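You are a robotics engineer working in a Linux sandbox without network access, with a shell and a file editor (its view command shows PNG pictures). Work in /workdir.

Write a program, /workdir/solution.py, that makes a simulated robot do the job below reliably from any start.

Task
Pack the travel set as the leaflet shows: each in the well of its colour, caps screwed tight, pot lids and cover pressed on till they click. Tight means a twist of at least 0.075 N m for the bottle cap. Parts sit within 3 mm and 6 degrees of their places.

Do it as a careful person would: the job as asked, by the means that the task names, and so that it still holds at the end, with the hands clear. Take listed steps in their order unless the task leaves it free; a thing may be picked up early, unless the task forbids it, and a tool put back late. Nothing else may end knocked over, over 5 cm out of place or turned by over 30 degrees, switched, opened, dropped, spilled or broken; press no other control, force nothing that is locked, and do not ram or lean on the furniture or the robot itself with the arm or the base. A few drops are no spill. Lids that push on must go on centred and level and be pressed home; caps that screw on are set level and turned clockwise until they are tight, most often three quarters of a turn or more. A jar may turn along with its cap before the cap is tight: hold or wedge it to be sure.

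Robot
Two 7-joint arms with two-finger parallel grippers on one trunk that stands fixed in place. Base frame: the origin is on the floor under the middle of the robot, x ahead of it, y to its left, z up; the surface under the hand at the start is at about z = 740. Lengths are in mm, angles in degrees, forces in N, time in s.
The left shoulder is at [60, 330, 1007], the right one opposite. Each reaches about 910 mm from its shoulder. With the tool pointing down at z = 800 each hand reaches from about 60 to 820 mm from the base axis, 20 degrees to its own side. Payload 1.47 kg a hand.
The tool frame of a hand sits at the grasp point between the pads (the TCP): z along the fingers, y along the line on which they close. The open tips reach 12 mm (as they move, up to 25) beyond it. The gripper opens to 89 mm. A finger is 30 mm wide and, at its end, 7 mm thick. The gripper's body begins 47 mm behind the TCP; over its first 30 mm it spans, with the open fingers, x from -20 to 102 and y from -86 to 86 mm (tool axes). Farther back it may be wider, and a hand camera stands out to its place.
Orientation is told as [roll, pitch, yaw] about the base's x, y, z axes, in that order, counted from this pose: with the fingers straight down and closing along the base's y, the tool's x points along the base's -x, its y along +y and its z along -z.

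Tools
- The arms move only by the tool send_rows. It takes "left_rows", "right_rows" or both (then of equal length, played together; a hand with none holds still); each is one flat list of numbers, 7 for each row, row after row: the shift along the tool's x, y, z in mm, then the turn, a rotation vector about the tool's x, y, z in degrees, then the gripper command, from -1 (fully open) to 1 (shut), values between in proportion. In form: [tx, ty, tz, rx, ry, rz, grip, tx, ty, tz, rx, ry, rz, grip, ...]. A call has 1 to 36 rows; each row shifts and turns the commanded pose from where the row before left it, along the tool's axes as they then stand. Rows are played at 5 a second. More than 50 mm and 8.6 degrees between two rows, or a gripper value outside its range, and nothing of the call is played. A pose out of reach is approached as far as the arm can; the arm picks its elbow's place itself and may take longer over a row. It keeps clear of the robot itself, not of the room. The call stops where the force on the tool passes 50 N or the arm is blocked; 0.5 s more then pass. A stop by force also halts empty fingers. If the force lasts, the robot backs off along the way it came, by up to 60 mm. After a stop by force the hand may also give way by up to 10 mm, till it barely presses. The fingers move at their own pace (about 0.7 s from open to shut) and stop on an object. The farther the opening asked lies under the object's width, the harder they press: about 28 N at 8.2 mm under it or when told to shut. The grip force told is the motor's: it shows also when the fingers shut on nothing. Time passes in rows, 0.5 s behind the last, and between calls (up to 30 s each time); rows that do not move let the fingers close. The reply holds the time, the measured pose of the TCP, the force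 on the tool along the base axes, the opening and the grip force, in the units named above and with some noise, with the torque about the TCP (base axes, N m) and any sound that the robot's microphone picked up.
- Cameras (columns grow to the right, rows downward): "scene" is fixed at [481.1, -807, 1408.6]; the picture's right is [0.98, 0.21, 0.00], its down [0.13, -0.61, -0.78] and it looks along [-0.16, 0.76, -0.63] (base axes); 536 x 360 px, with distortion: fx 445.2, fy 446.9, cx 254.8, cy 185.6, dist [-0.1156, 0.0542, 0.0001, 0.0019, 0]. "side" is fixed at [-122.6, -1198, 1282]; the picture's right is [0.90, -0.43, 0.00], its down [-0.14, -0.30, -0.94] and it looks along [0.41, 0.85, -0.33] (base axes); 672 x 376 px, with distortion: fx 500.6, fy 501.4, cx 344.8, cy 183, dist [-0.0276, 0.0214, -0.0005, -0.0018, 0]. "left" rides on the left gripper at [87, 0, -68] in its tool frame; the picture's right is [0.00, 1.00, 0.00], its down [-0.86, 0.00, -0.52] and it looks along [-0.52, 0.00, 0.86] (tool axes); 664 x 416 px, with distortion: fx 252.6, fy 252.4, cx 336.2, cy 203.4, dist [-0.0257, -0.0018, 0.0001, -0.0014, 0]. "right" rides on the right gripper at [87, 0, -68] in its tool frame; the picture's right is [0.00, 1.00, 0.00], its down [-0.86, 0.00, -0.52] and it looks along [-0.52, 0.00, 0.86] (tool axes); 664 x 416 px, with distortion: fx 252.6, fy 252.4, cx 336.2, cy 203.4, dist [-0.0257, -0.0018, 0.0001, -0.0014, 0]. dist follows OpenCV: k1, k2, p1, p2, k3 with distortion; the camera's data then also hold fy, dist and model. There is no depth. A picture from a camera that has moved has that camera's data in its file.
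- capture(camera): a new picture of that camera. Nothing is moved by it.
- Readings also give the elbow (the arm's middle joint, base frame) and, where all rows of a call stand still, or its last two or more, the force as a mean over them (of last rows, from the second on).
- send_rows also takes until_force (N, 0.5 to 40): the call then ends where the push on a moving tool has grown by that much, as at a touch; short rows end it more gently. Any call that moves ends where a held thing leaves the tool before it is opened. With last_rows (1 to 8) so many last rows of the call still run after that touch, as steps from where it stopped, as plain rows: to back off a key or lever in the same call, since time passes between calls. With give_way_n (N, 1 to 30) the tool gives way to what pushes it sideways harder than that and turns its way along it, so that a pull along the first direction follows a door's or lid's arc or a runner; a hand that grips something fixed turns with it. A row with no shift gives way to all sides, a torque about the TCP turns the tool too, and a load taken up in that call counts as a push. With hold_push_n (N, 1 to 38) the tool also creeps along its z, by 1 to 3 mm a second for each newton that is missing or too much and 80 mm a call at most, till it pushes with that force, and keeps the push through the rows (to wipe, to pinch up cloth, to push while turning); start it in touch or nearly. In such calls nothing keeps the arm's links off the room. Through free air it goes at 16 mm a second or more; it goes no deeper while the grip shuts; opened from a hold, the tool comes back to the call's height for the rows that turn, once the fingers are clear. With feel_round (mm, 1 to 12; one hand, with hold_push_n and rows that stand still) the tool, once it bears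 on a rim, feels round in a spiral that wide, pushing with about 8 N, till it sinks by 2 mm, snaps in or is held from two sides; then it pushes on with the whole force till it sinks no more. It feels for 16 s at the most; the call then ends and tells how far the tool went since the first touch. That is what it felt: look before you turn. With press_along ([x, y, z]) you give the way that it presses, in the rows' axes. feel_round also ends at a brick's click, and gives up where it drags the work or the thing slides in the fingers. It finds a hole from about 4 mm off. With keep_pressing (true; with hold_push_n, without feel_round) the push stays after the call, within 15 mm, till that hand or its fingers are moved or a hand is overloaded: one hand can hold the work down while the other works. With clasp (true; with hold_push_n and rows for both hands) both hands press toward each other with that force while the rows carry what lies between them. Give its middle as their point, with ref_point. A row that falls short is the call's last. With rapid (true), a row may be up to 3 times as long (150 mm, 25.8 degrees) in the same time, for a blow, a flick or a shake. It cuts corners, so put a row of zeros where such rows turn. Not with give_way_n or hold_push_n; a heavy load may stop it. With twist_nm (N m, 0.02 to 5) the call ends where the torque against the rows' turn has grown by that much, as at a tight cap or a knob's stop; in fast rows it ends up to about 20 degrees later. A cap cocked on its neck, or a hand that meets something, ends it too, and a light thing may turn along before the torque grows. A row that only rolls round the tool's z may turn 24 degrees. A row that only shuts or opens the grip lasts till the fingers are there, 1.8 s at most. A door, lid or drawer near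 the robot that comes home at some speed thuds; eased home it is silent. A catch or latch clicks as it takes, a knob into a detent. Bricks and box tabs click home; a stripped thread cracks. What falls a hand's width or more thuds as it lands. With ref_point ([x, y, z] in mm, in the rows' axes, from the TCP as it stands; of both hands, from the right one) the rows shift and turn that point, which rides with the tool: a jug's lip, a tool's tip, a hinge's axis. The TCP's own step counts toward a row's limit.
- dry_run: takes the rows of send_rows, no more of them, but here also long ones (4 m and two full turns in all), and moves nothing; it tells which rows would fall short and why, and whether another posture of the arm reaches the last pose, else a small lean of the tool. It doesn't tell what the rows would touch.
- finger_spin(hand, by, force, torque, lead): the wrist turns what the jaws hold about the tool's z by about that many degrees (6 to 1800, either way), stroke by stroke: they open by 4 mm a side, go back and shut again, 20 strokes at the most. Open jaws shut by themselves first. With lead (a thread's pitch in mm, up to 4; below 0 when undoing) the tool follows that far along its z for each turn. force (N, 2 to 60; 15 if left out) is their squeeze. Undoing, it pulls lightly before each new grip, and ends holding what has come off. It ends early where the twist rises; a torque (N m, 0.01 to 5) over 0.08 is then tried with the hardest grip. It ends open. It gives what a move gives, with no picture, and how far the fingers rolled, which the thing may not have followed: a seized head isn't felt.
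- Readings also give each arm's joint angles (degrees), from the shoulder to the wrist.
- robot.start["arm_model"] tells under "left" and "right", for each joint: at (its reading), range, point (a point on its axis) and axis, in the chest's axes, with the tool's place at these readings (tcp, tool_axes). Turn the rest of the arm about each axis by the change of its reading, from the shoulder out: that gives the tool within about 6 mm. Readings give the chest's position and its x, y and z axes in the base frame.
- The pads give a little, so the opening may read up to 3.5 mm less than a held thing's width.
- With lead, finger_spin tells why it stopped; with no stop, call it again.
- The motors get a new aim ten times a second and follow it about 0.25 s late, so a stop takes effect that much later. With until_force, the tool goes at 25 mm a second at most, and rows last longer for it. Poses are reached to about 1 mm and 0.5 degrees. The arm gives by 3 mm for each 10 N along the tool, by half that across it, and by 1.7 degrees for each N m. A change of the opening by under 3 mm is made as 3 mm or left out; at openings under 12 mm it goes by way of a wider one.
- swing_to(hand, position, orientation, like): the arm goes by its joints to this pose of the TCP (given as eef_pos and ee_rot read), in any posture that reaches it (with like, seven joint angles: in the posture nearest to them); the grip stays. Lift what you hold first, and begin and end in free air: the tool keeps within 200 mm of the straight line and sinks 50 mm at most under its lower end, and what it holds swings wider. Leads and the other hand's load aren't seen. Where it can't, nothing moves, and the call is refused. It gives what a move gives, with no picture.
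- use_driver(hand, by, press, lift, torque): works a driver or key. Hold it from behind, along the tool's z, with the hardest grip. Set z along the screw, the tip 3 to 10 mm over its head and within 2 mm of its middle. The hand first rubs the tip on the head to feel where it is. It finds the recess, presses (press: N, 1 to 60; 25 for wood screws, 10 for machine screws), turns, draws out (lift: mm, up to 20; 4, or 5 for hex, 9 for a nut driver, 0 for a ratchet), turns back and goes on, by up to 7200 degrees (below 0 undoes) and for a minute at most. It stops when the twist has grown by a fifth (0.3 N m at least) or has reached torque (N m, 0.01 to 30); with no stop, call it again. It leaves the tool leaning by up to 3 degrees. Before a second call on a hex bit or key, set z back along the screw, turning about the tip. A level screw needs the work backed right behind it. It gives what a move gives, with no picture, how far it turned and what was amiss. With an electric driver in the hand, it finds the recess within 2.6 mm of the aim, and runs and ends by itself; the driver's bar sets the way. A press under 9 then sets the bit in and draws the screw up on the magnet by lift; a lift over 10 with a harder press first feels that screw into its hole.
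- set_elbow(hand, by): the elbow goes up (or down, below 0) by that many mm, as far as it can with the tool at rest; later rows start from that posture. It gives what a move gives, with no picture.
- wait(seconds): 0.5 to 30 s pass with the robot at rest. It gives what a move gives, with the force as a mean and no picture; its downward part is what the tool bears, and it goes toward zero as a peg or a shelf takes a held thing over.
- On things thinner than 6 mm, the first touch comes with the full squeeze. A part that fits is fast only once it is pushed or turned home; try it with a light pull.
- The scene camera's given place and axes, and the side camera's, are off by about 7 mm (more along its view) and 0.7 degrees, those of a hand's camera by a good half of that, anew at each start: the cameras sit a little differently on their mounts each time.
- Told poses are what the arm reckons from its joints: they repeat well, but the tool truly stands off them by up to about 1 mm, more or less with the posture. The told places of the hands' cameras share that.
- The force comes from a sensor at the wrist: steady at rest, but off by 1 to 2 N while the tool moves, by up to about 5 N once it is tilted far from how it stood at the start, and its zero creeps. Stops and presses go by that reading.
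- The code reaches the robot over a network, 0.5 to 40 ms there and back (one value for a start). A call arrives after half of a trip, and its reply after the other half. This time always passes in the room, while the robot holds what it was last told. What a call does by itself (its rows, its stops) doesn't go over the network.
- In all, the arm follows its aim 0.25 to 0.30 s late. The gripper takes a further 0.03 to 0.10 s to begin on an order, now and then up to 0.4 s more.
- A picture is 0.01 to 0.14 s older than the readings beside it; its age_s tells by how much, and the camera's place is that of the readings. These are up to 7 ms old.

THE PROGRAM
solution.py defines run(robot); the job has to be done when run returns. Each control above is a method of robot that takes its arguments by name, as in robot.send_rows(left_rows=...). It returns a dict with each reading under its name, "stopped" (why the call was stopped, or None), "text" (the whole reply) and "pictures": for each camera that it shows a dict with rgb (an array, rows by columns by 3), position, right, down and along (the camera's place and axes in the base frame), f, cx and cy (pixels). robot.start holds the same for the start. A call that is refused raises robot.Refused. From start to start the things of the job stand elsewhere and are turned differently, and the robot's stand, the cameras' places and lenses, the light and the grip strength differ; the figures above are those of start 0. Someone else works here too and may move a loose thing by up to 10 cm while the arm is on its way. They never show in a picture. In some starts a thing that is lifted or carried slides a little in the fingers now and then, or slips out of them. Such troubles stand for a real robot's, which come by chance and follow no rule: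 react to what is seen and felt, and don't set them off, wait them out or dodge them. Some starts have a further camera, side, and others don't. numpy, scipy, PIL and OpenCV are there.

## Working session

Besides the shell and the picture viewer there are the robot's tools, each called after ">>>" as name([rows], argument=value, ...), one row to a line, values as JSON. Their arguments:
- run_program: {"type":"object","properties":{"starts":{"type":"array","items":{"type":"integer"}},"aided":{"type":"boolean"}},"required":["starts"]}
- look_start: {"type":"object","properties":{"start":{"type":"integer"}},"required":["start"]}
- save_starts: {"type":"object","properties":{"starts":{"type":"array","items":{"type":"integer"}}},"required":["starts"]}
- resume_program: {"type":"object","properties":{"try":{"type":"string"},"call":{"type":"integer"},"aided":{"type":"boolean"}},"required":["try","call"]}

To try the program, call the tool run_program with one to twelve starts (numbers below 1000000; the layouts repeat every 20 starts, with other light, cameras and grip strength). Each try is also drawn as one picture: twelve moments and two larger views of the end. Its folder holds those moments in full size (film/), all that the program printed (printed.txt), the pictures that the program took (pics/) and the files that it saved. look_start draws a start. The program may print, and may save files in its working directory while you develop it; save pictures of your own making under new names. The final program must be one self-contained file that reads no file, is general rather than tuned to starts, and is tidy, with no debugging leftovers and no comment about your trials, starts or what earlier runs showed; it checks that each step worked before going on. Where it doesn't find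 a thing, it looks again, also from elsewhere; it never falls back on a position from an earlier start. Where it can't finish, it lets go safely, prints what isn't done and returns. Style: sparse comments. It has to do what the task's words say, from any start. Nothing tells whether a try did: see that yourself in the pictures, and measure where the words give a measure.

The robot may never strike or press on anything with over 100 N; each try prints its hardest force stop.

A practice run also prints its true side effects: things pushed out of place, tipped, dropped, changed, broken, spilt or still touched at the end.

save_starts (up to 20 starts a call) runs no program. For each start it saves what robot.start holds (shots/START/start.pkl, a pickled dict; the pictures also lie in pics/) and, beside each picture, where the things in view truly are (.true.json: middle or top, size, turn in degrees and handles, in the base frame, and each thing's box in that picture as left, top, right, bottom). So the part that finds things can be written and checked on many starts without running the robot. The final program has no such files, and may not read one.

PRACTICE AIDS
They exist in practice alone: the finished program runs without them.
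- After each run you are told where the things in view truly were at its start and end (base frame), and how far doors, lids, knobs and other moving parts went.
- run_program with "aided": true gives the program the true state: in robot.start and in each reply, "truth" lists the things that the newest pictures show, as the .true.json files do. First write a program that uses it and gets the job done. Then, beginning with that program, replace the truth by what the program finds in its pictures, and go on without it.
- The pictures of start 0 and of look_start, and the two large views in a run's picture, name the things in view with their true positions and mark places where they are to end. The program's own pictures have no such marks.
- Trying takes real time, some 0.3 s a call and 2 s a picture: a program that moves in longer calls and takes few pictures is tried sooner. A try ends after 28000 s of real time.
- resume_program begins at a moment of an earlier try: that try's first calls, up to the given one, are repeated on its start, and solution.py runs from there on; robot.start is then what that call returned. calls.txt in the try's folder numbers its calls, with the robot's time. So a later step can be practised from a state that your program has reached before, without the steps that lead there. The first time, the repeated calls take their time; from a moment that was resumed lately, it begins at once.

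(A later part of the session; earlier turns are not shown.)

```bash
cd /workdir && sed -n 1,420p src/d_job.py
```

```text
# ---- the job

@dataclass(eq=False)
class Part:
    shape: Shape
    colour: str = None
    well: int = 0
    base: "Part" = None
    T: np.ndarray = None
    stage: int = 0
    arm: Arm = None
    tried: tuple = ()
    askew: bool = False

    def __str__(self):
        return f"{self.colour} {self.shape.name}" if self.colour else self.shape.name


LOOSE, SET, DONE = range(3)

# over the part's underside: where the finger tips hold it; over the case's: where it rests when set down,
# where it ends up, and where it is stopped if it misses
GRIP_HEIGHT = {BOTTLE: 32, POT: 15, CAP: 5, LID: 2.5, COVER: 46}
SET_HEIGHT = {BOTTLE: 6, POT: 6, CAP: 68, LID: 35.2, COVER: 7.6}
HOME_HEIGHT = {BOTTLE: 6, POT: 6, CAP: 62.3, LID: 34, COVER: 6.5}
MISS_HEIGHT = {BOTTLE: 24, POT: 24, CAP: 74, LID: 41, COVER: 24}
SLIDE = {BOTTLE: 3, POT: 2.5, CAP: 1.5, LID: 1.5, COVER: 12}
WIGGLE = {BOTTLE: [1] * 2 + [-1] * 4 + [1] * 2, POT: [6] * 3 + [-6] * 6 + [6] * 3, CAP: [6] * 4,
          LID: [6] * 3 + [-6] * 6 + [6] * 3, COVER: [0.3] * 2 + [-0.3] * 4 + [0.3] * 2}
NUDGES = [(0, 0), (0, 0), (1.5, 1.5), (-1.5, -1.5), (1.5, -1.5), (-1.5, 1.5)]
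TIGHT = 0.11
FALLEN = 33
ATTEMPTS = 7


def alike(A, B, degrees):
    return (norm(turn_of(inv(A) @ B)) < degrees and between(A[:3, 2], B[:3, 2]) < degrees / 2
            and norm((A - B)[:3, 3]) < 60)


class Job:
    def __init__(self, robot):
        self.arms = [Arm(robot, "left"), Arm(robot, "right")]
        self.first_views = [arm.view(robot.start) for arm in self.arms if arm.side in robot.start["pictures"]]
        self.troubles = (Trouble, robot.Refused)
        self.case = self.board = None
        self.cover = Part(COVER)
        self.parts = []

    # what is where

    def seat(self, part, heights):
        return self.case @ pose((part.well * WELL_PITCH, 0, heights[part.shape]))

    def where(self, part):
        if part.stage == LOOSE:
            return part.T
        return self.seat(part, SET_HEIGHT if part.stage == SET else HOME_HEIGHT)

    def things(self, but=(), cover=False):
        parts = [p for p in self.parts + [self.cover] * cover if p not in but and p.T is not None]
        held = {arm.part: arm.at @ arm.in_hand for arm in self.arms if arm.part}
        return [(p.shape, held[p] if p in held else self.where(p)) for p in parts]

    def obstacles(self, part):
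        """Points on the other things, and on the leaflet, which leans back behind the board and the part."""
        things = self.things([part], cover=True) + [(CASE, self.case)]
        foot = max(self.board[0, 3] + 165, apply(part.T, part.shape.skin)[:, 0].max() + 15)
        leaflet = [[foot + z * 0.72, self.board[1, 3] + y, TABLE + z]
                   for z in range(0, 270, 8) for y in range(-330, 331, 10)]
        return np.vstack([apply(T, shape.skin) for shape, T in things] + [leaflet])

    def ground(self, points):
        def over(shape, T):
            return np.all(abs(apply(inv(T), points)[..., :2]) < shape.pieces[0].max(0)[:2] + 2, -1)

        return np.where(over(CASE, self.case), FLOOR + CASE.height, np.where(over(BOARD, self.board), FLOOR, TABLE))

    def other(self, arm):
        return self.arms[arm is self.arms[0]]

    def overview(self, yaws=(100, 180, 270), shift=0):
        views = []
        for arm in sorted(self.arms, key=lambda a: a.sign * a.at[1, 3]):
            arm.opening = arm.opening if arm.part else WIDEST
            arm.travel(tool((400 + shift, 190 * arm.sign - 40, 1040), yaws[0] * arm.sign), 12)
        for arm in self.arms:
            for yaw in yaws:
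                views += arm.look_from(tool((400 + shift, 190 * arm.sign - 40, 1040), yaw * arm.sign))
        return views

    def close_views(self, arm, middle, slants=((270, 20), (180, 10), (90, 20), (90, -20)), distance=230):
        self.other(arm).park()
        views = []
        for yaw, pitch in slants:
            turn = pose(turn=(0, 0, yaw * arm.sign)) @ pose(turn=(0, pitch, 0)) @ FLIP
            views += arm.look_from(shifted(turn, middle - apply(turn, (87 - 0.33 * distance, 0, 0.94 * distance - 68))))
        return views

    def set_up(self, shift):
        """Finds the case, calibrates both cameras on it, reads its wells' colours and finds the parts."""
        for arm in self.arms:
            arm.camera.mount = np.eye(4)
        views = self.first_views * (shift == 0) + self.overview(shift=shift)
        found = find_case(views)
        if found.score < 0.15:
            raise Trouble("the case wasn't found")
        for arm in self.arms:
            close = self.close_views(arm, apply(found.T, (0, 0, 24)))
            if len(close) < 2:
                raise Trouble(f"the {arm.side} camera can't be brought to the case")
            own = [v for v in views if v.camera is arm.camera] + close
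            fitted = calibrate(arm.camera, own, found.T)
            if not fitted.good:
                raise Trouble("the case couldn't be measured")
            balance(arm.camera, own, fitted.T)
            views += close
        self.case = fitted.T
        self.board = find_board(views).T
        colours = well_colours(views, self.case)
        if len(set(colours)) < 5:
            raise Trouble("the wells' colours couldn't be told")
        for shape, top, wells in ((BOTTLE, CAP, (-2, 0, 2)), (POT, LID, (-1, 1))):
            bases = [Part(shape, colours[i + 2], i) for i in wells]
            self.parts += bases + [Part(top, p.colour, p.well, p) for p in bases]
        self.find_loose(views)

    def find_loose(self, views):
        loose = [part for part in self.parts if part.stage == LOOSE]
        for part in loose:
            if part.T is not None:
                found = fit(part.shape, part.colour, views, part.T, LEVEL, (4, 3, 2), self.things([part]))
                part.T = found.T if found.score > 0.75 else None
        for part in loose:
            if part.T is None:
                self.search(part, views)
        if self.cover.stage == LOOSE:
            self.search(self.cover, views)

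    def search(self, part, views):
        """Looks for a part on the table, then on the case."""
        if part is self.cover:
            return self.search_cover(views)
        shape, others = part.shape, self.things([part])
        found = find_part(views, shape, part.colour, others + [(CASE, self.case)], self.board)
        if found.score < 0.8 and self.is_due(part):
            fits = [fit(shape, part.colour, views, self.seat(part, heights), sigmas, (5, 4, 3, 2), others,
                        sunk=22 if heights is SET_HEIGHT and shape.foil else 0)
                    for heights, sigmas in ((SET_HEIGHT, SEATED), (SET_HEIGHT, FREE), (MISS_HEIGHT, FREE))]
            if fits[0].good and stands(shape, part.colour, views, fits[0].T) and not part.askew:
                part.stage = DONE if shape.foil else SET
                if self.sits(part, views):
                    return
                part.stage = LOOSE
            top = FLOOR + CASE.height
            fits += [fallen(shape, part.colour, views, spot, top, others)
                     for spot in part_spots(views, part.colour, shape, others, top)]
            found = max(found, *fits[1:], key=score_of)
        apart = all(norm(s.middle(T) - shape.middle(found.T)) > 12 for s, T in others)
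        part.T = found.T if found.good and apart else None

    def search_cover(self, views):
        cover, found = self.cover, find_cover(views)
        seat = self.seat(cover, SET_HEIGHT)
        if self.is_due(cover):
            fits = [fit(COVER, None, views, shifted(seat, (0, 0, z)), FREE, (8, 5, 3, 2)) for z in (0, 18, 50)]
            found = max(found, *fits, key=score_of)
        off_seat = norm(COVER.middle(found.T) - COVER.middle(seat))
        if found.score < 0.4:
            cover.T = None
        elif off_seat > 30:
            cover.T = closed_end_up(views, found.T)
        else:
            cover.T = found.T
            if off_seat < 10 and leaning(found.T) < 4 and not cover.askew:
                cover.stage = SET

    def is_due(self, part):
        return part is next((p for p in self.parts + [self.cover] if p.stage != DONE), None)

    def survey(self, attempt=0):
        views = self.overview(((100, 180, 270), (290, 210, 130, 50))[attempt % 2], (0, 70, -70)[attempt % 3])
        self.measure_case(views)
        self.find_loose(views)

    def packed(self):
        """What stands in each filled well, as one shape, with its colour and its pose in the case."""
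        stacks = {}
        for part in self.parts:
            if part.stage != LOOSE:
                base = inv(self.case) @ self.where(part.base or part)
                height = self.where(part)[2, 3] - (self.case @ base)[2, 3]
                shape = stacked(part.base.shape, part.shape, height) if part.base else part.shape
                stacks[part.well] = (shape, part.colour, base)
        return list(stacks.values())

    def measure_case(self, views, search=True):
        others = self.things([p for p in self.parts if p.stage != LOOSE])
        fits = [fit(CASE, None, views, self.case, [5, 5, 0.03, 0.01, 0.01, 3], reaches, others, riders=self.packed())
                for reaches in ((2.5, 2, 1.5), (8, 5, 3, 1.5))]
        found = max(fits, key=score_of)
        seen = score_of(found) > 0.5
        if not seen and search:
            found = find_case(views)
            flipped = found.T @ pose(turn=(0, 0, 180))
            known, self.case = self.case, min((found.T, flipped), key=lambda T: between(T[:3, 0], self.case[:3, 0]))
            if self.measure_case(views, False):
                return True
            self.case = known
            return False
        if seen:
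            self.case = raised(found.T, FLOOR)
        return seen

    def see_case(self, arm, hand_of):
        """Takes the hand over the case, following the case if that was moved. Gives the view from there."""
        self.other(arm).park()
        for _ in range(4):
            arm.travel(hand_of())
            view = arm.look()
            if arm.part:
                self.check_hold(arm, view)
            if self.measure_case([view], False):
                return view
            high = shifted(arm.at, (0, 0, 120))
            views = arm.look_from(high) + arm.look_from(tool(high[:3, 3], arm.neutral(high)))
            if not self.measure_case(views):
                self.measure_case(self.overview())
                self.other(arm).park()
        raise Trouble("the case was lost from view")

    # taking

    @staticmethod
    def top_grips(part):
        """Poses of the hand on an upright part, each with the width that it grips and a cost."""
        shape, T = part.shape, part.T
        for turn in range(0, 360, {BOTTLE: 90, COVER: 180}.get(shape, 15)):
            width = 30 if shape is BOTTLE and turn % 180 else shape.width
            grip = (0, 0, GRIP_HEIGHT[shape] + tip_length(width))
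            yield standing(T[:3, 3], yaw_of(T) + turn, T[:3, 2]) @ pose(grip) @ FLIP, width, 0

    def slanted_grips(self, part, offsets=range(-8, 9, 2), by_its_ends=False):
        """The same for a fallen part: a hand that leans one way can set it down leaning the other way."""
        shape, T = part.shape, part.T
        level = T[:3, 1] if shape is BOTTLE else unit(np.cross(T[:3, 2], UP) + T[:3, 1] / 1000)
        sides = [(apply(pose(turn=T[:3, 2] * turn), level), 30 if shape is BOTTLE and turn % 180 else shape.width)
                 for turn in range(0, 360, 90 if shape is BOTTLE else 30)]
        sides += [(T[:3, 2], shape.height), (-T[:3, 2], shape.height)] * by_its_ends
        for (side, width), pitch in itertools.product(sides, (PITCHES[0], -15, 0, 25, 40, PITCHES[1])):
            if abs(side[2]) < 0.3:
                frame = frame_of(shape.middle(T), side, unit(side * side[2] - UP)) @ pose(turn=(0, pitch, 0))
                tip, hold = self.best_tip(part, frame, width, offsets)
                hand = frame @ pose(tip - (0, 0, tip_length(width)))
                if hold > 4 and apply(hand, BODY)[:, 2].min() > FLOOR + 2:
                    yield hand, width, 20 + 40 * resting_pitch(inv(hand) @ T)[1] + abs(pitch) / 10 - hold / 2

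    def best_tip(self, part, frame, width, offsets):
        """Where the pads cover most of a part's side without meeting the ground, now or when it is set down."""
        held = inv(frame) @ part.T
        body = part.shape.pieces[0]
        line = apply(held, box((0,), (0,), np.arange(0.5, body[:, 2].max())))
        down = pose(turn=(0, resting_pitch(held)[0], 0))[2, :3]
        tips = box(offsets, (0,), np.arange(-12, 11))
        corners = tips[:, None] + box((-15, 15), (-width / 2 - 12, width / 2 + 12), (0,))
        world = apply(frame, corners)
        clear = (world[..., 2] - self.ground(world)).min(1) > 1.5
        clear &= (corners @ down).max(1) < (apply(held, body) @ down).max() + 1.5
        under = line - tips[:, None]
        depth = -3 if abs(held[1, 2]) > 0.7 else -0.5
        covered = np.sum((abs(under[..., 0]) < 14) & (under[..., 2] < depth) & (under[..., 2] > -32), 1)
        hold = (np.minimum(covered, 14) + covered / 20 - abs(tips[:, 0]) / 10) * clear
        return tips[np.argmax(hold)], hold.max()

    def grasps(self, part):
        """Ways to take a part, the best first: the arm, its pose, the part's width and the opening."""
        tilt = leaning(part.T)
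        grips = list(self.top_grips(part)) if tilt < FALLEN else []
        if tilt > 5 and part is not self.cover:
            grips += self.slanted_grips(part)
        yield from self.rated(part, grips)
        if part is not self.cover:
            hemmed_in = [grip for offset in (-10, -5, 0, 5, 10) for grip in self.slanted_grips(part, (offset,), True)]
            yield from self.rated(part, hemmed_in)

    def rated(self, part, grips):
        obstacles, options = self.obstacles(part), []
        for (hand, width, extra), margin in itertools.product(grips, (7, 4)):
            half = width / 2
            tips = box((-15, 0, 15), (-half - margin - 7, -half, half, half + margin + 7), (tip_length(width),))
            tips = apply(hand, tips)
            lift = max(np.max(self.ground(tips) + 1.5 - tips[:, 2]), 0)
            lifted = hand @ pose((0, 0, -lift))
            gap = hand_gap(lifted, width + 2 * margin, obstacles)
            extra += 4 * sum(alike(T, hand, 40) for T in part.tried) + 2 * lift - min(gap, 8) - margin / 2
            for arm in self.arms:
                wrist, far = abs(arm.wrist_at(hand)), norm(apply(hand, (0, 0, -200))[:2] - arm.shoulder)
                cost = extra + wrist / 60 + max(wrist - 130, 0) / 3 + far / 100 + max(260 - far, 0) / 3
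                if gap > 0.5 and wrist < 165 and lift < 0.6 * part.shape.height:
                    options.append((cost, arm, lifted, width, width + 2 * margin))
        return [option[1:] for option in sorted(options, key=lambda option: option[0])]

    def choose(self, options):
        """The first option whose arm can reach its pose."""
        refused = {arm: [] for arm in self.arms}
        for option in options:
            arm, hand = option[:2]
            if len(refused[arm]) < 20 and not any(alike(T, hand, 25) for T in refused[arm]):
                self.other(arm).park()
                if arm.reaches(arm.route(self.above(hand)) + [hand]):
                    return option
                refused[arm].append(hand)
        raise Trouble("no hand can get there")

    @staticmethod
    def above(hand):
        return hand @ pose((0, 0, -45))

    def recheck(self, part, view, refine=False):
        """Makes sure in a close view that a loose part is still in its place."""
        found = fit(part.shape, part.colour, [view], part.T, LEVEL, (5, 3, 2, 1.5), self.things([part]))
        shift = norm((found.T - part.T)[:3, 3])
        if found.score < (0.55 if shift < 4 else 0.85) or found.count < 20 or shift > 7:
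            raise Trouble(f"the {part} isn't where it was")
        if refine or shift > 2.5:
            part.T = found.T

    def pick(self, part):
        arm, hand, width, opening = self.choose(self.grasps(part))
        upright = leaning(part.T) < FALLEN
        arm.opening = WIDEST
        arm.travel(self.above(hand))
        self.recheck(part, arm.look(), upright and part.shape is not COVER)
        option = next((o for o in self.grasps(part) if o[0] is arm and alike(o[1], hand, 14)), None)
        if not option:
            raise Trouble(f"there is no room round the {part}")
        _, hand, width, arm.opening = option
        part.tried += (hand,)
        if arm.feel(hand, part.shape.height - GRIP_HEIGHT[part.shape] + 4 if upright else 25) > 2.5:
            raise Trouble(f"the fingers met something at the {part}")
        arm.take(part, width)
        part.askew = False
        self.level_in_hand(arm)
        if upright:
            self.learn_hold(arm)
        arm.move(shifted(arm.aim, (0, 0, 20)), step=10)

    @staticmethod
    def level_in_hand(arm):
        """The flat pads turn what they hold so that it lies along them."""
        shape, T = arm.part.shape, arm.in_hand
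        if abs(T[1, 2]) > 0.7:
            return
        frame = frame_of(shape.middle(T), (0, 1, 0), unit(T[:3, 2] * [1, 0, 1]))
        quarters = 0 if shape in (POT, CAP, LID) else round(yaw_of(inv(frame) @ T) / 90)
        arm.in_hand = frame @ pose((0, 0, -shape.height / 2), (0, 0, 90 * quarters))

    # setting down

    def learn_hold(self, arm):
        """Measures where the part is between the fingers while it still rests, and notes how it appears there."""
        part, view = arm.part, arm.look()
        found = fit(part.shape, part.colour, [view], arm.at @ arm.in_hand, [3, 0.1, 0.03, 0.03, 0.03, 0.03],
                    (4, 2, 1), axes=arm.at)
        if found.good and part.shape is not COVER:
            arm.in_hand = inv(arm.at) @ found.T
        arm.seen_in_hand = self.in_fingers(arm, view)

    @staticmethod
    def in_fingers(arm, view):
        """Fits the held part across the line of sight; along that line one view tells too little."""
        part, T = arm.part, arm.at @ arm.in_hand
        ray = unit(part.shape.middle(T) - view.eye)
        axes = frame_of((0, 0, 0), arm.at[:3, 1], ray)
        tilt = 3 if part.shape is BOTTLE else 0.03
        found = fit(part.shape, part.colour, [view], T, [5, 0.1, 0.03, 0.03, tilt, 0.03], (6, 3, 2, 1), axes=axes)
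        found.T = inv(arm.at) @ found.T
        return found

    def check_hold(self, arm, view):
        before, now = arm.seen_in_hand, self.in_fingers(arm, view)
        corners = np.vstack(arm.part.shape.pieces)
        slid = norm(apply(now.T, corners) - apply(before.T, corners), axis=1).max()
        if slid > SLIDE[arm.part.shape] or now.score < 0.35 * before.score:
            raise Trouble(f"the {arm.part} slid in the fingers")

    def hand_for(self, arm, seat):
        hands = [seat @ pose(turn=(0, 0, turn)) @ inv(arm.in_hand) for turn in (0, 180)]
        return min(hands, key=lambda T: abs(arm.wrist_at(T)))

    def base_offset(self, part, view):
        """How far the bottle or pot stands from the middle of its well."""
        if not part.base:
            return np.zeros(3)
        home = self.where(part.base)
        found = fit(part.base.shape, part.colour, [view], home, [3, 3, 0.03, 0.03, 0.03, 2], (3, 2, 1.5),
                    self.things([part.base]), sunk=22)
        return (found.T - home)[:3, 3] * [1, 1, 0] * found.good

    def put_in(self, part):
        arm, shape = part.arm, part.shape
        depth = (80 if shape is COVER else MISS_HEIGHT[shape]) - SET_HEIGHT[shape]
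        arm.rise()
        self.check_hold(arm, arm.look())
        for nudge in NUDGES[:2 if shape is COVER else None]:
            view = self.see_case(arm, lambda: self.hand_for(arm, self.seat(part, SET_HEIGHT)))
            seat = shifted(self.seat(part, SET_HEIGHT) @ pose((*nudge, 0)), self.base_offset(part, view))
            hand = self.hand_for(arm, seat)
            tips = apply(hand, np.vstack(hand_pieces(arm.width)))[:, 2].min()
            short = max(self.case[2, 3] + 25.2 - tips, -2)
            arm.sounds.clear()
            if arm.feel(hand, depth + 3, -short, 1.2) > depth + 4 or shape is COVER and arm.at[2, 3] > hand[2, 3] + 25:
                raise Trouble(f"something is in the way of the {part}")
            if self.work_in(arm, hand[2, 3] + (2.2 if part.base else 9)) or part.base and self.has_caught(arm):
                arm.release()
                part.stage = DONE if shape in (BOTTLE, POT) else SET
                arm.rise()
                return
```

```bash
cd /workdir && sed -n 421,1000p src/d_job.py
```

```text
        raise Trouble(f"the {part} doesn't go in")

    @staticmethod
    def work_in(arm, low_enough):
        """Pushes and twists lightly, so that the chamfers lead a part that has met the rim."""
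        for turns in ([0] * 6, WIGGLE[arm.part.shape]):
            if arm.at[2, 3] > low_enough:
                arm.send([arm.row(turn=(0, 0, turn)) for turn in turns], hold_push_n=4 if arm.part.shape is COVER else 6)
        went_in = arm.at[2, 3] <= low_enough
        arm.relax()
        return went_in

    def has_caught(self, arm):
        """Whether a cap or lid that seems too high is on all the same: then its base comes up with it."""
        down = arm.aim
        arm.move(shifted(down, (0, 0, 10)), step=5)
        if self.sits(arm.part.base, [arm.look()]):
            return False
        arm.feel(down, 3, 1, 1.2)
        return True

    def sits(self, part, views):
        """Whether the views show the part where its stage says that it is."""
        seat = self.where(part.base or part)
        if part.base:
            below = part.base.shape
            return coloured(views, part.colour, apply(seat, disc(0.8 * below.foil, below.height))) > 0.8
        found = fit(part.shape, part.colour, views, seat, SEATED, (4, 3, 2), self.things([part]), sunk=22)
        return found.score > 0.5 and found.count > 12 and norm((found.T - seat)[:3, 3]) < 3

    def confirm(self, part):
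        """Looks whether the part is in its place. The clear cover is left to touch and ear."""
        def shown(views, search):
            return self.measure_case(views, search) and (part is self.cover or self.sits(part, views))

        if shown([part.arm.look()], False):
            return
        views = self.close_views(part.arm, part.shape.middle(self.where(part)), distance=180)
        if not shown(views, True) and part is not self.cover:
            part.stage = LOOSE
            raise Trouble(f"the {part} isn't in its place")

    # closing

    def screw(self, cap):
        arm, turned = cap.arm, 0.0
        view = self.see_case(arm, lambda: self.hand_at(arm, self.seat(cap, SET_HEIGHT), GRIP_HEIGHT[CAP] + 1, 25, 110))
        seat = shifted(self.seat(cap, SET_HEIGHT), self.base_offset(cap, view))
        for stroke in range(8):
            hand = self.hand_at(arm, seat, GRIP_HEIGHT[CAP] + 1 - min(turned / 120, 5.7), 25, 110)
            arm.opening = 35
            if stroke:
                arm.move(hand)
            elif arm.feel(hand, 15) > 2.5:
                raise Trouble(f"the fingers met something at the {cap}")
            zero = arm.moment[2]
            arm.grip(0)
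            if abs(arm.width - 24) > 3.5:
                cap.stage = LOOSE
                raise Trouble(f"the fingers missed the {cap}")
            tight = self.twist(arm, (zero + arm.moment[2]) / 2)
            turned += 110 - arm.wrist_at(arm.at)
            arm.relax()
            arm.grip(35)
            if tight:
                break
        else:
            raise Trouble(f"the {cap} doesn't get tight")
        cap.askew = turned < 400 and self.touch_top(cap)[1] > 3
        cap.stage = LOOSE if cap.askew else DONE
        arm.rise()
        if cap.askew:
            raise Trouble(f"the {cap} is cocked")

    @staticmethod
    def twist(arm, zero):
        """One stroke of the wrist, pushing down so that the case stays; true once the cap is tight."""
        arm.send([arm.row()] * 2, hold_push_n=8)
        slack = 3
        while (room := arm.wrist_at(arm.at) + 110) > (10 if slack > 2 else -30) and -arm.sign * arm.wrist < 160:
            if slack > 2:
                if not arm.send([arm.row(turn=(0, 0, 10))] * int(room / 10), hold_push_n=8, twist_nm=0.04):
                    break
                slack = 0
            turn = 1.5 if arm.moment[2] - zero > 0.06 else 4
            arm.send([arm.row(turn=(0, 0, turn))] + [arm.row()] * 3, hold_push_n=12)
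            twists = [arm.moment[2] - zero]
            while len(twists) < 3 and np.mean(twists) > TIGHT:
                arm.send([arm.row()] * 2, hold_push_n=12)
                twists.append(arm.moment[2] - zero)
            if np.mean(twists) > TIGHT:
                return True
            slack = slack + 1 if twists[0] < 0.035 else 0
        return False

    @staticmethod
    def hand_at(arm, T, height, opening, wrist):
        place = apply(T, (0, 0, height + tip_length(opening)))
        return tool(place, arm.neutral(pose(place)) + wrist)

    def touch_top(self, part):
        """Sets the finger tips on a part. Gives the hand's pose once the part is home, and how far off that is."""
        arm, shape = part.arm, part.shape
        arm.opening = 30 if shape is COVER else 12
        top = self.seat(part, HOME_HEIGHT) @ pose((0, 0, shape.height + tip_length(arm.opening)))
        hand = min((top @ pose(turn=(0, 0, turn)) @ FLIP for turn in (0, 180)), key=lambda T: abs(arm.wrist_at(T)))
        self.other(arm).park()
        arm.travel(shifted(hand, (0, 0, 30)))
        return hand, arm.feel(hand, MISS_HEIGHT[shape] - HOME_HEIGHT[shape] + 3, 3, 1.5)

    def press(self, part):
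        arm, (hand, high) = part.arm, self.touch_top(part)
        zero = arm.force[2]
        for _ in range(30 if -2.5 < high < (11 if part is self.cover else 3.7) else 0):
            if arm.clicked() and arm.at[2, 3] - hand[2, 3] < 2 or arm.force[2] - zero > 34:
                break
            back = inv(arm.at) @ raised(hand, arm.at[2, 3])
            arm.send([arm.row(back[:3, 3] * 0.7 + [0, 0, 2], turn_of(back) * 0.5), arm.row(), arm.row()])
        part.askew = not arm.clicked()
        part.stage = LOOSE if part.askew else DONE
        arm.relax()
        arm.rise()
        if part.askew:
            raise Trouble(f"the {part} didn't click")

    # standing things up

    def study(self, part):
        middle = part.shape.middle(part.T)
        arm = min(self.arms, key=lambda a: norm(middle[:2] - a.shoulder))
        arm.opening = WIDEST
        slants = ((270, 0), (180, -8), (180, 48), (90, 0), (20, -10))
        views = self.close_views(arm, middle, slants, 300 if part is self.cover else 220)
        self.measure_case(views, False)
        self.search(part, views)

    def free_spots(self, arm):
        """Poses in which the hand can set its load down on the board, well away from the other things."""
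        part, obstacles = arm.part, self.obstacles(arm.part)
        nearest = cKDTree(obstacles[:, :2])
        pitch, quarters = resting_pitch(arm.in_hand)
        spots = apply(self.board, box(np.arange(-130, 131, 10), np.arange(-130, 131, 10), (6,)))
        lane = box(np.arange(-120, 121, 20), (-15, 15), (0,))
        options = []
        for turn in range(0, 360, 90):
            level = tool((0, 0, 0), yaw_of(self.board) + turn)
            hand = level @ pose(turn=(0, pitch, 0))
            held = hand @ arm.in_hand
            hand = shifted(hand, (*-part.shape.middle(held)[:2], -part.shape.lowest(held)))
            skin = apply(hand @ arm.in_hand, part.shape.skin)[:, :2]
            feet = spots[:, None, :2] + skin[::len(skin) // 150 + 1]
            room = nearest.query(feet)[0].min(1)
            edge = (BOARD.pieces[0].max(0)[:2] - abs((feet - self.board[:2, 3]) @ self.board[:2, :2])).min((1, 2))
            cost = -np.minimum(room, 45) - 3 * np.minimum(edge, 10) + norm(spots[:, :2] - (370, self.board[1, 3]), axis=1) / 20
            if quarters:
                cost -= np.minimum(nearest.query(spots[:, None, :2] + apply(level, lane)[:, :2])[0].min(1), 45) / 2
            for i in np.flatnonzero((room > 10) & (edge > 0)):
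                T = shifted(hand, spots[i])
                options.append((cost[i] + abs(arm.wrist_at(T)) / 30 + max(abs(arm.wrist_at(T)) - 130, 0), T))
        for _, T in sorted(options, key=lambda option: option[0])[:600]:
            if hand_gap(T, arm.width + 10, obstacles) > 4:
                yield arm, T

    def set_aside(self, arm):
        """Sets what the hand holds down on a free spot, as near to upright as the hand can turn it."""
        part, hand = arm.part, self.choose(self.free_spots(arm))[1]
        arm.travel(hand)
        if arm.feel(hand, 30 + arm.droop, 10, 1.5, -UP) > 10:
            arm.send(arm.rows(arm.path([hand], 2.5)), until_force=10)
        arm.relax()
        arm.release()
        arm.rise()
        if leaning(hand @ FLIP) < 30 and leaning(part.T) < FALLEN and part is not self.cover:
            part.T = standing((*part.T[:2, 3], FLOOR), yaw_of(part.T))
            found = fit(part.shape, part.colour, [arm.look()], part.T, LEVEL, (12, 8, 5, 3, 2), self.things([part]))
            if found.good:
                part.T = found.T
                return
        self.study(part)

    def hand_over_cover(self):
        """Turns the cover by a quarter: one hand lifts it by its sides, the other takes it by what is to be up."""
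        cover, T = self.cover, self.cover.T
        on_side = leaning(T) < 135
        (width, depth), taken = ((81, 26), (58, 37)) if on_side else ((58, 37), (81, 26))
        obstacles, options = self.obstacles(cover), []
        for arm in self.arms:
            for toward in [T[:3, 2]] if on_side else [T[:3, 1], -T[:3, 1]]:
                heading = np.degrees(np.arctan2(toward[1], toward[0])) - 90 * arm.sign
                hand = tool(COVER.middle(T) + (0, 0, depth), heading) @ pose((60, 0, 0))
                if hand_gap(hand, min(width + 14, WIDEST), obstacles) > 0:
                    options.append((arm, hand))
        giver, hand = self.choose(sorted(options, key=lambda o: abs(o[0].wrist_at(o[1]))))
        giver.opening = WIDEST
        giver.travel(self.above(hand))
        self.recheck(cover, giver.look())
        giver.opening = min(width + 14, WIDEST)
        if giver.feel(hand, 24) > 4:
            raise Trouble("the fingers met something at the cover")
        giver.take(cover, width)
        giver.move(shifted(giver.aim, (0, 0, 30)), step=10)
        taker, meeting = self.other(giver), np.array([400.0, -20.0, 930.0])
        slant = pose(turn=(-45 * giver.sign, 0, 0))
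        offer = shifted(slant @ tool((0, 0, 0), 180), meeting) @ pose((60, 0, -depth))
        fetch = shifted(inv(slant) @ tool((0, 0, 0), 180), meeting) @ pose((0, 0, -taken[1]))
        giver.move(raised(giver.aim, 940), tool(meeting + (60, 0, 10), 180), offer)
        try:
            taker.opening = min(taken[0] + 20, WIDEST)
            taker.move(tool((400, 260 * taker.sign, 1040), 180), fetch @ pose((0, 0, -90)))
            giver.send([giver.row()])
            cover.T = giver.at @ giver.in_hand
            if taker.feel(fetch, 30) > 6:
                raise Trouble("the fingers met something at the cover")
            taker.take(cover, taken[0])
        finally:
            done = giver if taker.part else taker
            done.release(20)
            done.move(done.aim @ pose((0, 0, -75)), step=15)
            done.move(tool((400, 280 * done.sign, 1020), 180))
            self.other(done).move(tool(meeting + (0, 0, 30), 180))
        if on_side:
            self.level_in_hand(taker)
        self.set_aside(taker)

    def fetch(self, part):
        """Takes a loose part up; one that doesn't come to sit square in the fingers is first stood on the board."""
        if part.T is not None and (part is self.cover or leaning(part.T) >= FALLEN):
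            self.study(part)
        for _ in range(5):
            if part.stage != LOOSE:
                return
            if part.T is None:
                raise Trouble(f"the {part} wasn't found")
            tilt = leaning(part.T)
            if part is self.cover and tilt >= FALLEN:
                self.hand_over_cover()
                continue
            flat = tilt < 2 and abs(part.T[2, 3] - self.ground(part.T[:3, 3])) < 3
            self.pick(part)
            held = part.arm.in_hand
            deep = GRIP_HEIGHT[part.shape] + tip_length(part.arm.width) - held[2, 3]
            square = leaning(FLIP @ held) < 3 and max(abs(held[0, 3]), deep) < 4.5
            if tilt < FALLEN and square and (flat or part.shape.foil):
                return
            self.set_aside(part.arm)
        raise Trouble(f"the {part} couldn't be stood up")

    # the whole

    def pack(self, part):
        if part.stage == LOOSE:
            self.fetch(part)
        if part.stage == LOOSE:
            self.put_in(part)
            self.confirm(part)
        if part.stage == SET:
            part.arm = part.arm or self.arms[0]
            (self.screw if part.shape is CAP else self.press)(part)
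            if part is not self.cover:
                self.confirm(part)

    def let_go(self):
        for arm in self.arms:
            arm.relax()
            if arm.part:
                arm.droop = np.ptp(arm.part.shape.skin, axis=0).max() / 2
            else:
                arm.grip(max(arm.opening, arm.width + 10))
            arm.rise()
        for arm in self.arms:
            if arm.part:
                self.set_aside(arm)

    def complete(self, part):
        for attempt in range(ATTEMPTS):
            try:
                if attempt:
                    self.let_go()
                    part.T = None
                    self.survey(attempt - 1)
                return self.pack(part)
            except self.troubles as trouble:
                print(trouble)
        raise Trouble(f"gave up on the {part}")

    def work(self):
        for shift in (0, 80, -60, 30):
            try:
                self.set_up(shift)
                break
            except self.troubles as trouble:
                print(trouble)
        else:
            raise Trouble("gave up on the case")
        for part in self.parts + [self.cover]:
            self.complete(part)

    def withdraw(self):
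        for step in [self.let_go] * 2 + [arm.park for arm in self.arms]:
            try:
                step()
            except self.troubles as trouble:
                print(trouble)


def run(robot):
    job = Job(robot)
    try:
        job.work()
    except job.troubles as trouble:
        print(trouble)
    job.withdraw()
    left = [str(part) for part in job.parts + [job.cover] if part.stage != DONE]
    print("Not done: " + (", ".join(left) if job.parts else "nothing is packed") if left else "The set is packed.")
```

```bash
cd /workdir && sed -n 1,360p src/b_vision.py
```

```text
# ---- shapes, each with its origin in the middle of its underside

def ring(radius, z, n=48):
    a = np.arange(n) * 2 * np.pi / n
    return np.c_[radius * np.cos(a), radius * np.sin(a), np.full(n, float(z))]


def drum(radius, low, high, edge=0.8):
    return np.vstack([ring(radius - edge, low), ring(radius, low + edge),
                      ring(radius, high - edge), ring(radius - edge, high)])


def box(xs, ys, zs):
    return np.array([[x, y, z] for x in xs for y in ys for z in zs], float)


def rounded_box(half_x, half_y, height, r):
    layers = []
    for a in np.radians([0, 30, 60, 90]):
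        for z in (r - r * np.sin(a), height - r + r * np.sin(a)):
            points = ring(r * np.cos(a) + 0.01, z, 20)
            points[:, :2] += np.sign(points[:, :2].round(6)) * [half_x - r, half_y - r]
            layers.append(points)
    return np.vstack(layers)


@dataclass(eq=False)
class Shape:
    name: str
    pieces: list
    height: float
    width: float
    foil: float = 0.0

    @cached_property
    def skin(self):
        skins = list(self.pieces)
        for piece in self.pieces:
            grid = box(*[np.linspace(a, b, int((b - a) / 4) + 2) for a, b in zip(piece.min(0), piece.max(0))])
            planes = ConvexHull(piece).equations
            depth = (grid @ planes[:, :3].T + planes[:, 3]).max(1)
            skins.append(grid[(depth < 0.1) & (depth > -2)])
        return np.vstack(skins)

    def middle(self, T):
        return apply(T, (0, 0, self.height / 2))

    def lowest(self, T):
        return apply(T, np.vstack(self.pieces))[:, 2].min()


BOTTLE = Shape("bottle", [rounded_box(15, 19, 56, 4), drum(8.75, 55, 68, 0.3)], 68, 38, 7.75)
POT = Shape("pot", [drum(18, 0, 27, 1.2), drum(15.5, 26, 35, 0.5)], 35, 36, 14.25)
CAP = Shape("cap", [drum(12.5, 0, 17)], 17, 25)
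LID = Shape("lid", [drum(18, 0, 12)], 12, 36)
COVER = Shape("cover", [box((-115, 115), (-29, 29), (0, 81))], 81, 58)
CASE = Shape("case", [box((-115, 115), (-29, 29), (0, 24))], 24, 58)
BOARD = Shape("board", [box((-150, 150), (-145, 145), (0, 6))], 6, 290)
WELL_PITCH = 42.8
WELL_FLOOR = 6.0
HUES = {"pink": 10, "yellow": 78, "green": 165, "blue": -115, "purple": -60}


def stacked(base, top, height):
    pieces = base.pieces + [piece + (0, 0, height) for piece in top.pieces]
    return Shape(base.name, pieces, height + top.height, base.width)


def case_edges():
    """Points on the edges of the case's white top, with their normals away from the white."""
    def rectangle(a, b):
        along, across = np.arange(2.5 - a, a - 2.4, 3), np.arange(2.5 - b, b - 2.4, 3)
        rows = [[t, s * b, 0, s] for s in (-1, 1) for t in along] + [[s * a, t, s, 0] for s in (-1, 1) for t in across]
        return np.array(rows, float)

    edges = [rectangle(111.9, 25.9)]
    for i in range(-2, 3):
        circle = ring(1, 0, 36)[:, :2]
        well = np.c_[circle * 18.55, circle] if i % 2 else rectangle(15.6, 19.65)
        edges.append(well * [1, 1, -1, -1] + [i * WELL_PITCH, 0, 0, 0])
    edges = np.vstack(edges)
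    return np.c_[edges[:, :2], np.full(len(edges), 24.0)], np.c_[edges[:, 2:], np.zeros(len(edges))]


CASE_POINTS, CASE_NORMALS = case_edges()


def hand_pieces(opening):
    """Convex pieces that enclose the fingers and their links, in the tool frame."""
    half, tip = opening / 2, tip_length(opening)
    pieces = []
    for s in (-1, 1):
        pieces.append(np.vstack([box((-15, 15), (s * half, s * (half + 7)), (tip,)),
                                 box((-15, 15), (s * half, s * (half + 13)), (tip - 9, tip - 45))]))
        pieces.append(np.vstack([box((-18, 18), (s * half, s * (half + 22)), (tip - 38,)),
                                 box((-18, 18), (s * 8, s * (half + 45)), (tip - 72,))]))
    return pieces


# ---- pictures

class Camera:
    def __init__(self):
        self.mount = np.eye(4)
        self.white = np.ones(3, np.float32)


def sample(image, uv):
    uv = np.asarray(uv, np.float32)
    if not uv.size:
        return np.zeros(uv.shape[:-1] + image.shape[2:], image.dtype)
    grid = uv.reshape(len(uv), -1, 2)
    values = cv2.remap(image, grid, None, cv2.INTER_LINEAR, borderMode=cv2.BORDER_CONSTANT)
    return values.reshape(uv.shape[:-1] + image.shape[2:])


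def chroma(rgb):
    r, g, b = np.moveaxis(rgb, -1, 0)
    return (r - g) / 2 ** 0.5, (r + g - 2 * b) / 6 ** 0.5


class View:
    def __init__(self, picture, camera, hand, opening):
        self.camera, self.raw = camera, np.asarray(picture["rgb"])
        self.told = pose(picture["position"])
        axes = np.stack([picture["right"], picture["down"], picture["along"]], 1)
        self.told[:3, :3] = Rotation.from_matrix(axes).as_matrix()
        self.focal = np.array([picture["f"], picture.get("fy", picture["f"])])
        self.centre = np.array([picture["cx"], picture["cy"]])
        self.dist = picture.get("dist", np.zeros(5))
        self.hand, self.cache = hand, {}
        self.free = np.zeros(self.raw.shape[:2], np.uint8)
        self.free[3:-32, 3:-3] = 1
        for piece in hand_pieces(opening):
            self.paint(self.free, apply(hand, piece), 0, 5)

    @property
    def eye(self):
        return (self.told @ self.camera.mount)[:3, 3]

    def project(self, points, mount=None):
        T = self.told @ (self.camera.mount if mount is None else mount)
        q = (points - T[:3, 3]) @ T[:3, :3]
        depth = np.maximum(q[..., 2], 1)
        x, y = q[..., 0] / depth, q[..., 1] / depth
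        k1, k2, p1, p2, k3 = self.dist
        r = np.minimum(x * x + y * y, 4)
        gain = 1 + r * (k1 + r * (k2 + r * k3))
        return np.stack([x * gain + 2 * p1 * x * y + p2 * (r + 2 * x * x),
                         y * gain + p1 * (r + 2 * y * y) + 2 * p2 * x * y], -1) * self.focal + self.centre

    def pixels_per_mm(self, point):
        return self.focal[0] / max((point - self.eye) @ self.told[:3, 2], 30)

    def paint(self, image, points, value, margin):
        hull = cv2.convexHull(np.clip(self.project(points), -5000, 5000).round().astype(np.int32))
        cv2.fillConvexPoly(image, hull, value)
        cv2.polylines(image, [hull], True, value, margin)

    def clear_of(self, things, point=None):
        """Where the picture is hidden neither by the hand nor by those things that stand before a point."""
        free = self.free.copy()
        for shape, T in things:
            if point is None or norm(T[:2, 3] - self.eye[:2]) < norm(point[:2] - self.eye[:2]) or T[2, 3] > point[2]:
                for piece in shape.pieces:
                    self.paint(free, apply(T, piece), 0, 6)
        return free

    def layer(self, name):
        key = (name, *self.camera.white)
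        if key not in self.cache:
            self.cache[key] = self.make_layer(name).astype(np.float32)
        return self.cache[key]

    def make_layer(self, name):
        rgb = self.raw / self.camera.white
        if name == "white":
            return rgb.min(2)
        if name == "light":
            return rgb.mean(2) + 8
        if name == "dark":
            return -np.minimum(self.layer("light"), 100)
        if name == "tint":
            return np.clip(rgb[..., 1] - rgb[..., 0] - 0.02 * self.layer("light"), -2, 12)
        if name == "glass":
            return 4 * self.layer("tint") + np.minimum(self.layer("light"), 75)
        a, b = chroma(rgb)
        if name == "vivid":
            return np.hypot(a, b) / self.layer("light")
        c, s = np.cos(np.radians(HUES[name])), np.sin(np.radians(HUES[name]))
        return np.maximum(a * c + b * s - abs(b * c - a * s), 0)

    def share(self, colour):
        return np.clip((self.layer(colour) / self.layer("light") - 0.12) / 0.1, 0, 1)

    def outline(self, points, spacing=2.5):
        """Points along the outline of a convex piece, and the outward normals in the picture."""
        uv = self.project(points)
        order = cv2.convexHull(uv.astype(np.float32), returnPoints=False)[:, 0]
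        order = np.r_[order, order[0]]
        run = np.r_[0, np.cumsum(norm(np.diff(uv[order], axis=0), axis=1))]
        stations = np.linspace(0, run[-1], int(np.clip(run[-1] / spacing, 16, 220)), endpoint=False)

        def at(s):
            return np.stack([np.interp(s % (run[-1] + 1e-9), run, points[order, i]) for i in range(3)], 1)

        tangent = unit(self.project(at(stations + 1)) - self.project(at(stations - 1)))
        return at(stations), np.c_[tangent[:, 1], -tangent[:, 0]], uv[order]

    def falling_edges(self, layer, uv, normals, reach, width=1):
        """How far along each normal the layer falls most steeply, and by how much."""
        steps = np.arange(-reach - 1, reach + 1.01, 0.5)
        line = uv[:, None] + normals[:, None] * steps[None, :, None]
        side = np.c_[-normals[:, 1], normals[:, 0]][:, None]
        profile = np.mean([sample(self.layer(layer), line + side * k) for k in range(-width, width + 1)], 0)
        if width > 1:
            profile = cv2.GaussianBlur(profile, (int(reach) | 1, 1), 0)
        fall = profile[:, :-2] - profile[:, 2:]
        near = fall * (1 - 0.4 * (steps[1:-1] / reach) ** 2)
        k, i = np.clip(np.argmax(near, 1), 1, fall.shape[1] - 2), np.arange(len(uv))
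        a, b, c = fall[i, k - 1], fall[i, k], fall[i, k + 1]
        return steps[k + 1] + 0.5 * np.clip((a - c) / np.minimum(2 * (a - 2 * b + c), -1e-6), -1, 1), b


@dataclass
class Edges:
    """Edges found in one view for points of a shape, out of all the points that should have shown."""
    view: View
    points: np.ndarray
    normals: np.ndarray
    found: np.ndarray
    expected: int

    def errors(self, T, mount=None):
        return np.sum(self.view.project(apply(T, self.points), mount) * self.normals, 1) - self.found


def gather(view, T, world, normals, layer, reach, free, least, width=1, keep=None):
    uv = view.project(world)
    shown = sample(free, uv) > 0
    if keep is not None:
        shown &= keep(uv, normals)
    world, uv, normals = world[shown], uv[shown], normals[shown]
    offset, fall = view.falling_edges(layer, uv, normals, reach, width) if len(uv) else (np.zeros(0), np.zeros(0))
    good = (fall > least) & (abs(offset) < reach)
    good &= sample(free, uv + normals * offset[:, None]) > 0
    return Edges(view, apply(inv(T), world[good]), normals[good],
                 (np.sum(uv * normals, 1) + offset)[good], len(uv))


def top_edges(view, T, reach, free):
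    world = apply(T, CASE_POINTS)
    uv = view.project(world)
    tangent = unit(view.project(world + np.cross(CASE_NORMALS, UP) @ T[:3, :3].T * 0.1) - uv)
    normals = np.c_[-tangent[:, 1], tangent[:, 0]]
    normals *= np.sign(np.sum((view.project(world + CASE_NORMALS @ T[:3, :3].T * 0.1) - uv) * normals, 1))[:, None]
    return [gather(view, T, world, normals, "white", reach, free, 8)]


def part_edges(view, shape, colour, T, reach, free, sunk=0):
    outlines = [view.outline(apply(T, piece)) for piece in shape.pieces]
    share = view.share(colour)

    def not_behind_another(uv, normals):
        inside = uv - normals * 2
        return (sample(view.layer("vivid"), inside) < 0.25) | (sample(share, inside) > 0.3)

    sets = []
    for i, (world, normals, _) in enumerate(outlines):
        keep = np.ones(len(world), bool)
        for _, _, hull in outlines[:i] + outlines[i + 1:]:
            hull = hull.astype(np.float32)
            keep &= [cv2.pointPolygonTest(hull, tuple(p), True) < -1.5 for p in view.project(world)]
        heights = apply(inv(T), world)[:, 2]
        keep &= (heights > sunk - 1) & (heights < shape.height + (-2 if shape.foil else 1))
        sets.append(gather(view, T, world[keep], normals[keep], colour, reach, free, 2.0, keep=not_behind_another))
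    lid = apply(T, (0, 0, shape.height))
    if shape.foil and unit(view.eye - lid) @ T[:3, 2] > 0.3:
        world, normals, _ = view.outline(apply(T, ring(shape.foil, shape.height)))
        sets.append(gather(view, T, world, normals, "white", reach, free, 8))
    return sets


def cover_edges(view, T, reach, free):
    world, normals, _ = view.outline(apply(T, COVER.pieces[0]), 4)
    inside = (view.project(world) - view.centre) / view.focal

    def on_plain_ground(uv, normals):
        return sum(sample(view.layer("vivid"), uv + normals * k) > 0.25 for k in (-4, 0, 4)) == 0

    near = norm(inside, axis=1) < 1.6
    return [gather(view, T, world[near], normals[near], "glass" if reach < 7 else "tint", reach, free,
                   1.5 if reach < 7 else 0.2, 5, on_plain_ground)]


def board_edges(view, T, reach, free):
    world, normals, _ = view.outline(apply(T, BOARD.pieces[0]), 4)
    return [gather(view, T, world, normals, "dark", reach, free, 6)]


@dataclass
class Fit:
    T: np.ndarray
    score: float
    count: int

    @property
    def good(self):
        return self.score > 0.6 and self.count >= 25


def score_of(found):
    return found.score * min(found.count / 25, 1)


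def fit(shape, colour, views, T, sigmas, reaches=(6, 3, 2), others=(), axes=None, riders=(), sunk=0):
    """Moves a shape till its edges lie on those in the views.

    The sigmas say how far it may shift along and turn about the axes (of the base, if none are given);
    the reaches are those of the search for edges in each round, in mm. Riders are parts that stand in
    the case; sunk is how much of a part is hidden in its well.
    """
    middle = shape.middle(T)
    frame = pose(middle) if axes is None else np.block([[axes[:3, :3], middle[:, None]], [np.zeros(3), 1]])
    local = inv(frame) @ T
    views = [v for v in views if (middle - v.eye) @ v.told[:3, 2] > 40]
    carried = [(s, T @ R) for s, _, R in riders]
    masks = [v.clear_of([*others, *carried], None if shape is CASE else middle) for v in views]
    rider_masks = {v: [v.clear_of([*others, *carried[:i], *carried[i + 1:]], s.middle(R))
                       for i, (s, R) in enumerate(carried)] for v in views}

    def placed(x):
        return frame @ pose(x[:3], x[3:]) @ local

    x, errors, expected = np.zeros(6), np.zeros(0), 0
    for reach in reaches:
        sets = []
        for view, free in zip(views, masks):
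            pixels = float(np.clip(np.round(reach * view.pixels_per_mm(middle)), 2, 24))
            if shape is CASE:
                sets += top_edges(view, placed(x), pixels, free)
                for (rider, hue, R), mask in zip(riders, rider_masks[view]):
                    for edges in part_edges(view, rider, hue, placed(x) @ R, pixels, mask, 22):
                        edges.points = apply(R, edges.points)
                        sets.append(edges)
            elif shape is BOARD:
                sets += board_edges(view, placed(x), pixels, free)
            elif shape is COVER:
                sets += cover_edges(view, placed(x), pixels + 1, free)
            else:
                sets += part_edges(view, shape, colour, placed(x), pixels, free, sunk)
        expected = sum(s.expected for s in sets)
        sets = [s for s in sets if len(s.found)]
        if sum(len(s.found) for s in sets) < 8:
            return Fit(T, 0.0, 0)
        x, errors = solve(lambda y: np.concatenate([s.errors(placed(y)) for s in sets]),
                          sigmas, max(reach / 2, 1.0), x=x)
    count = int(np.sum(abs(errors) < 1.3))
```

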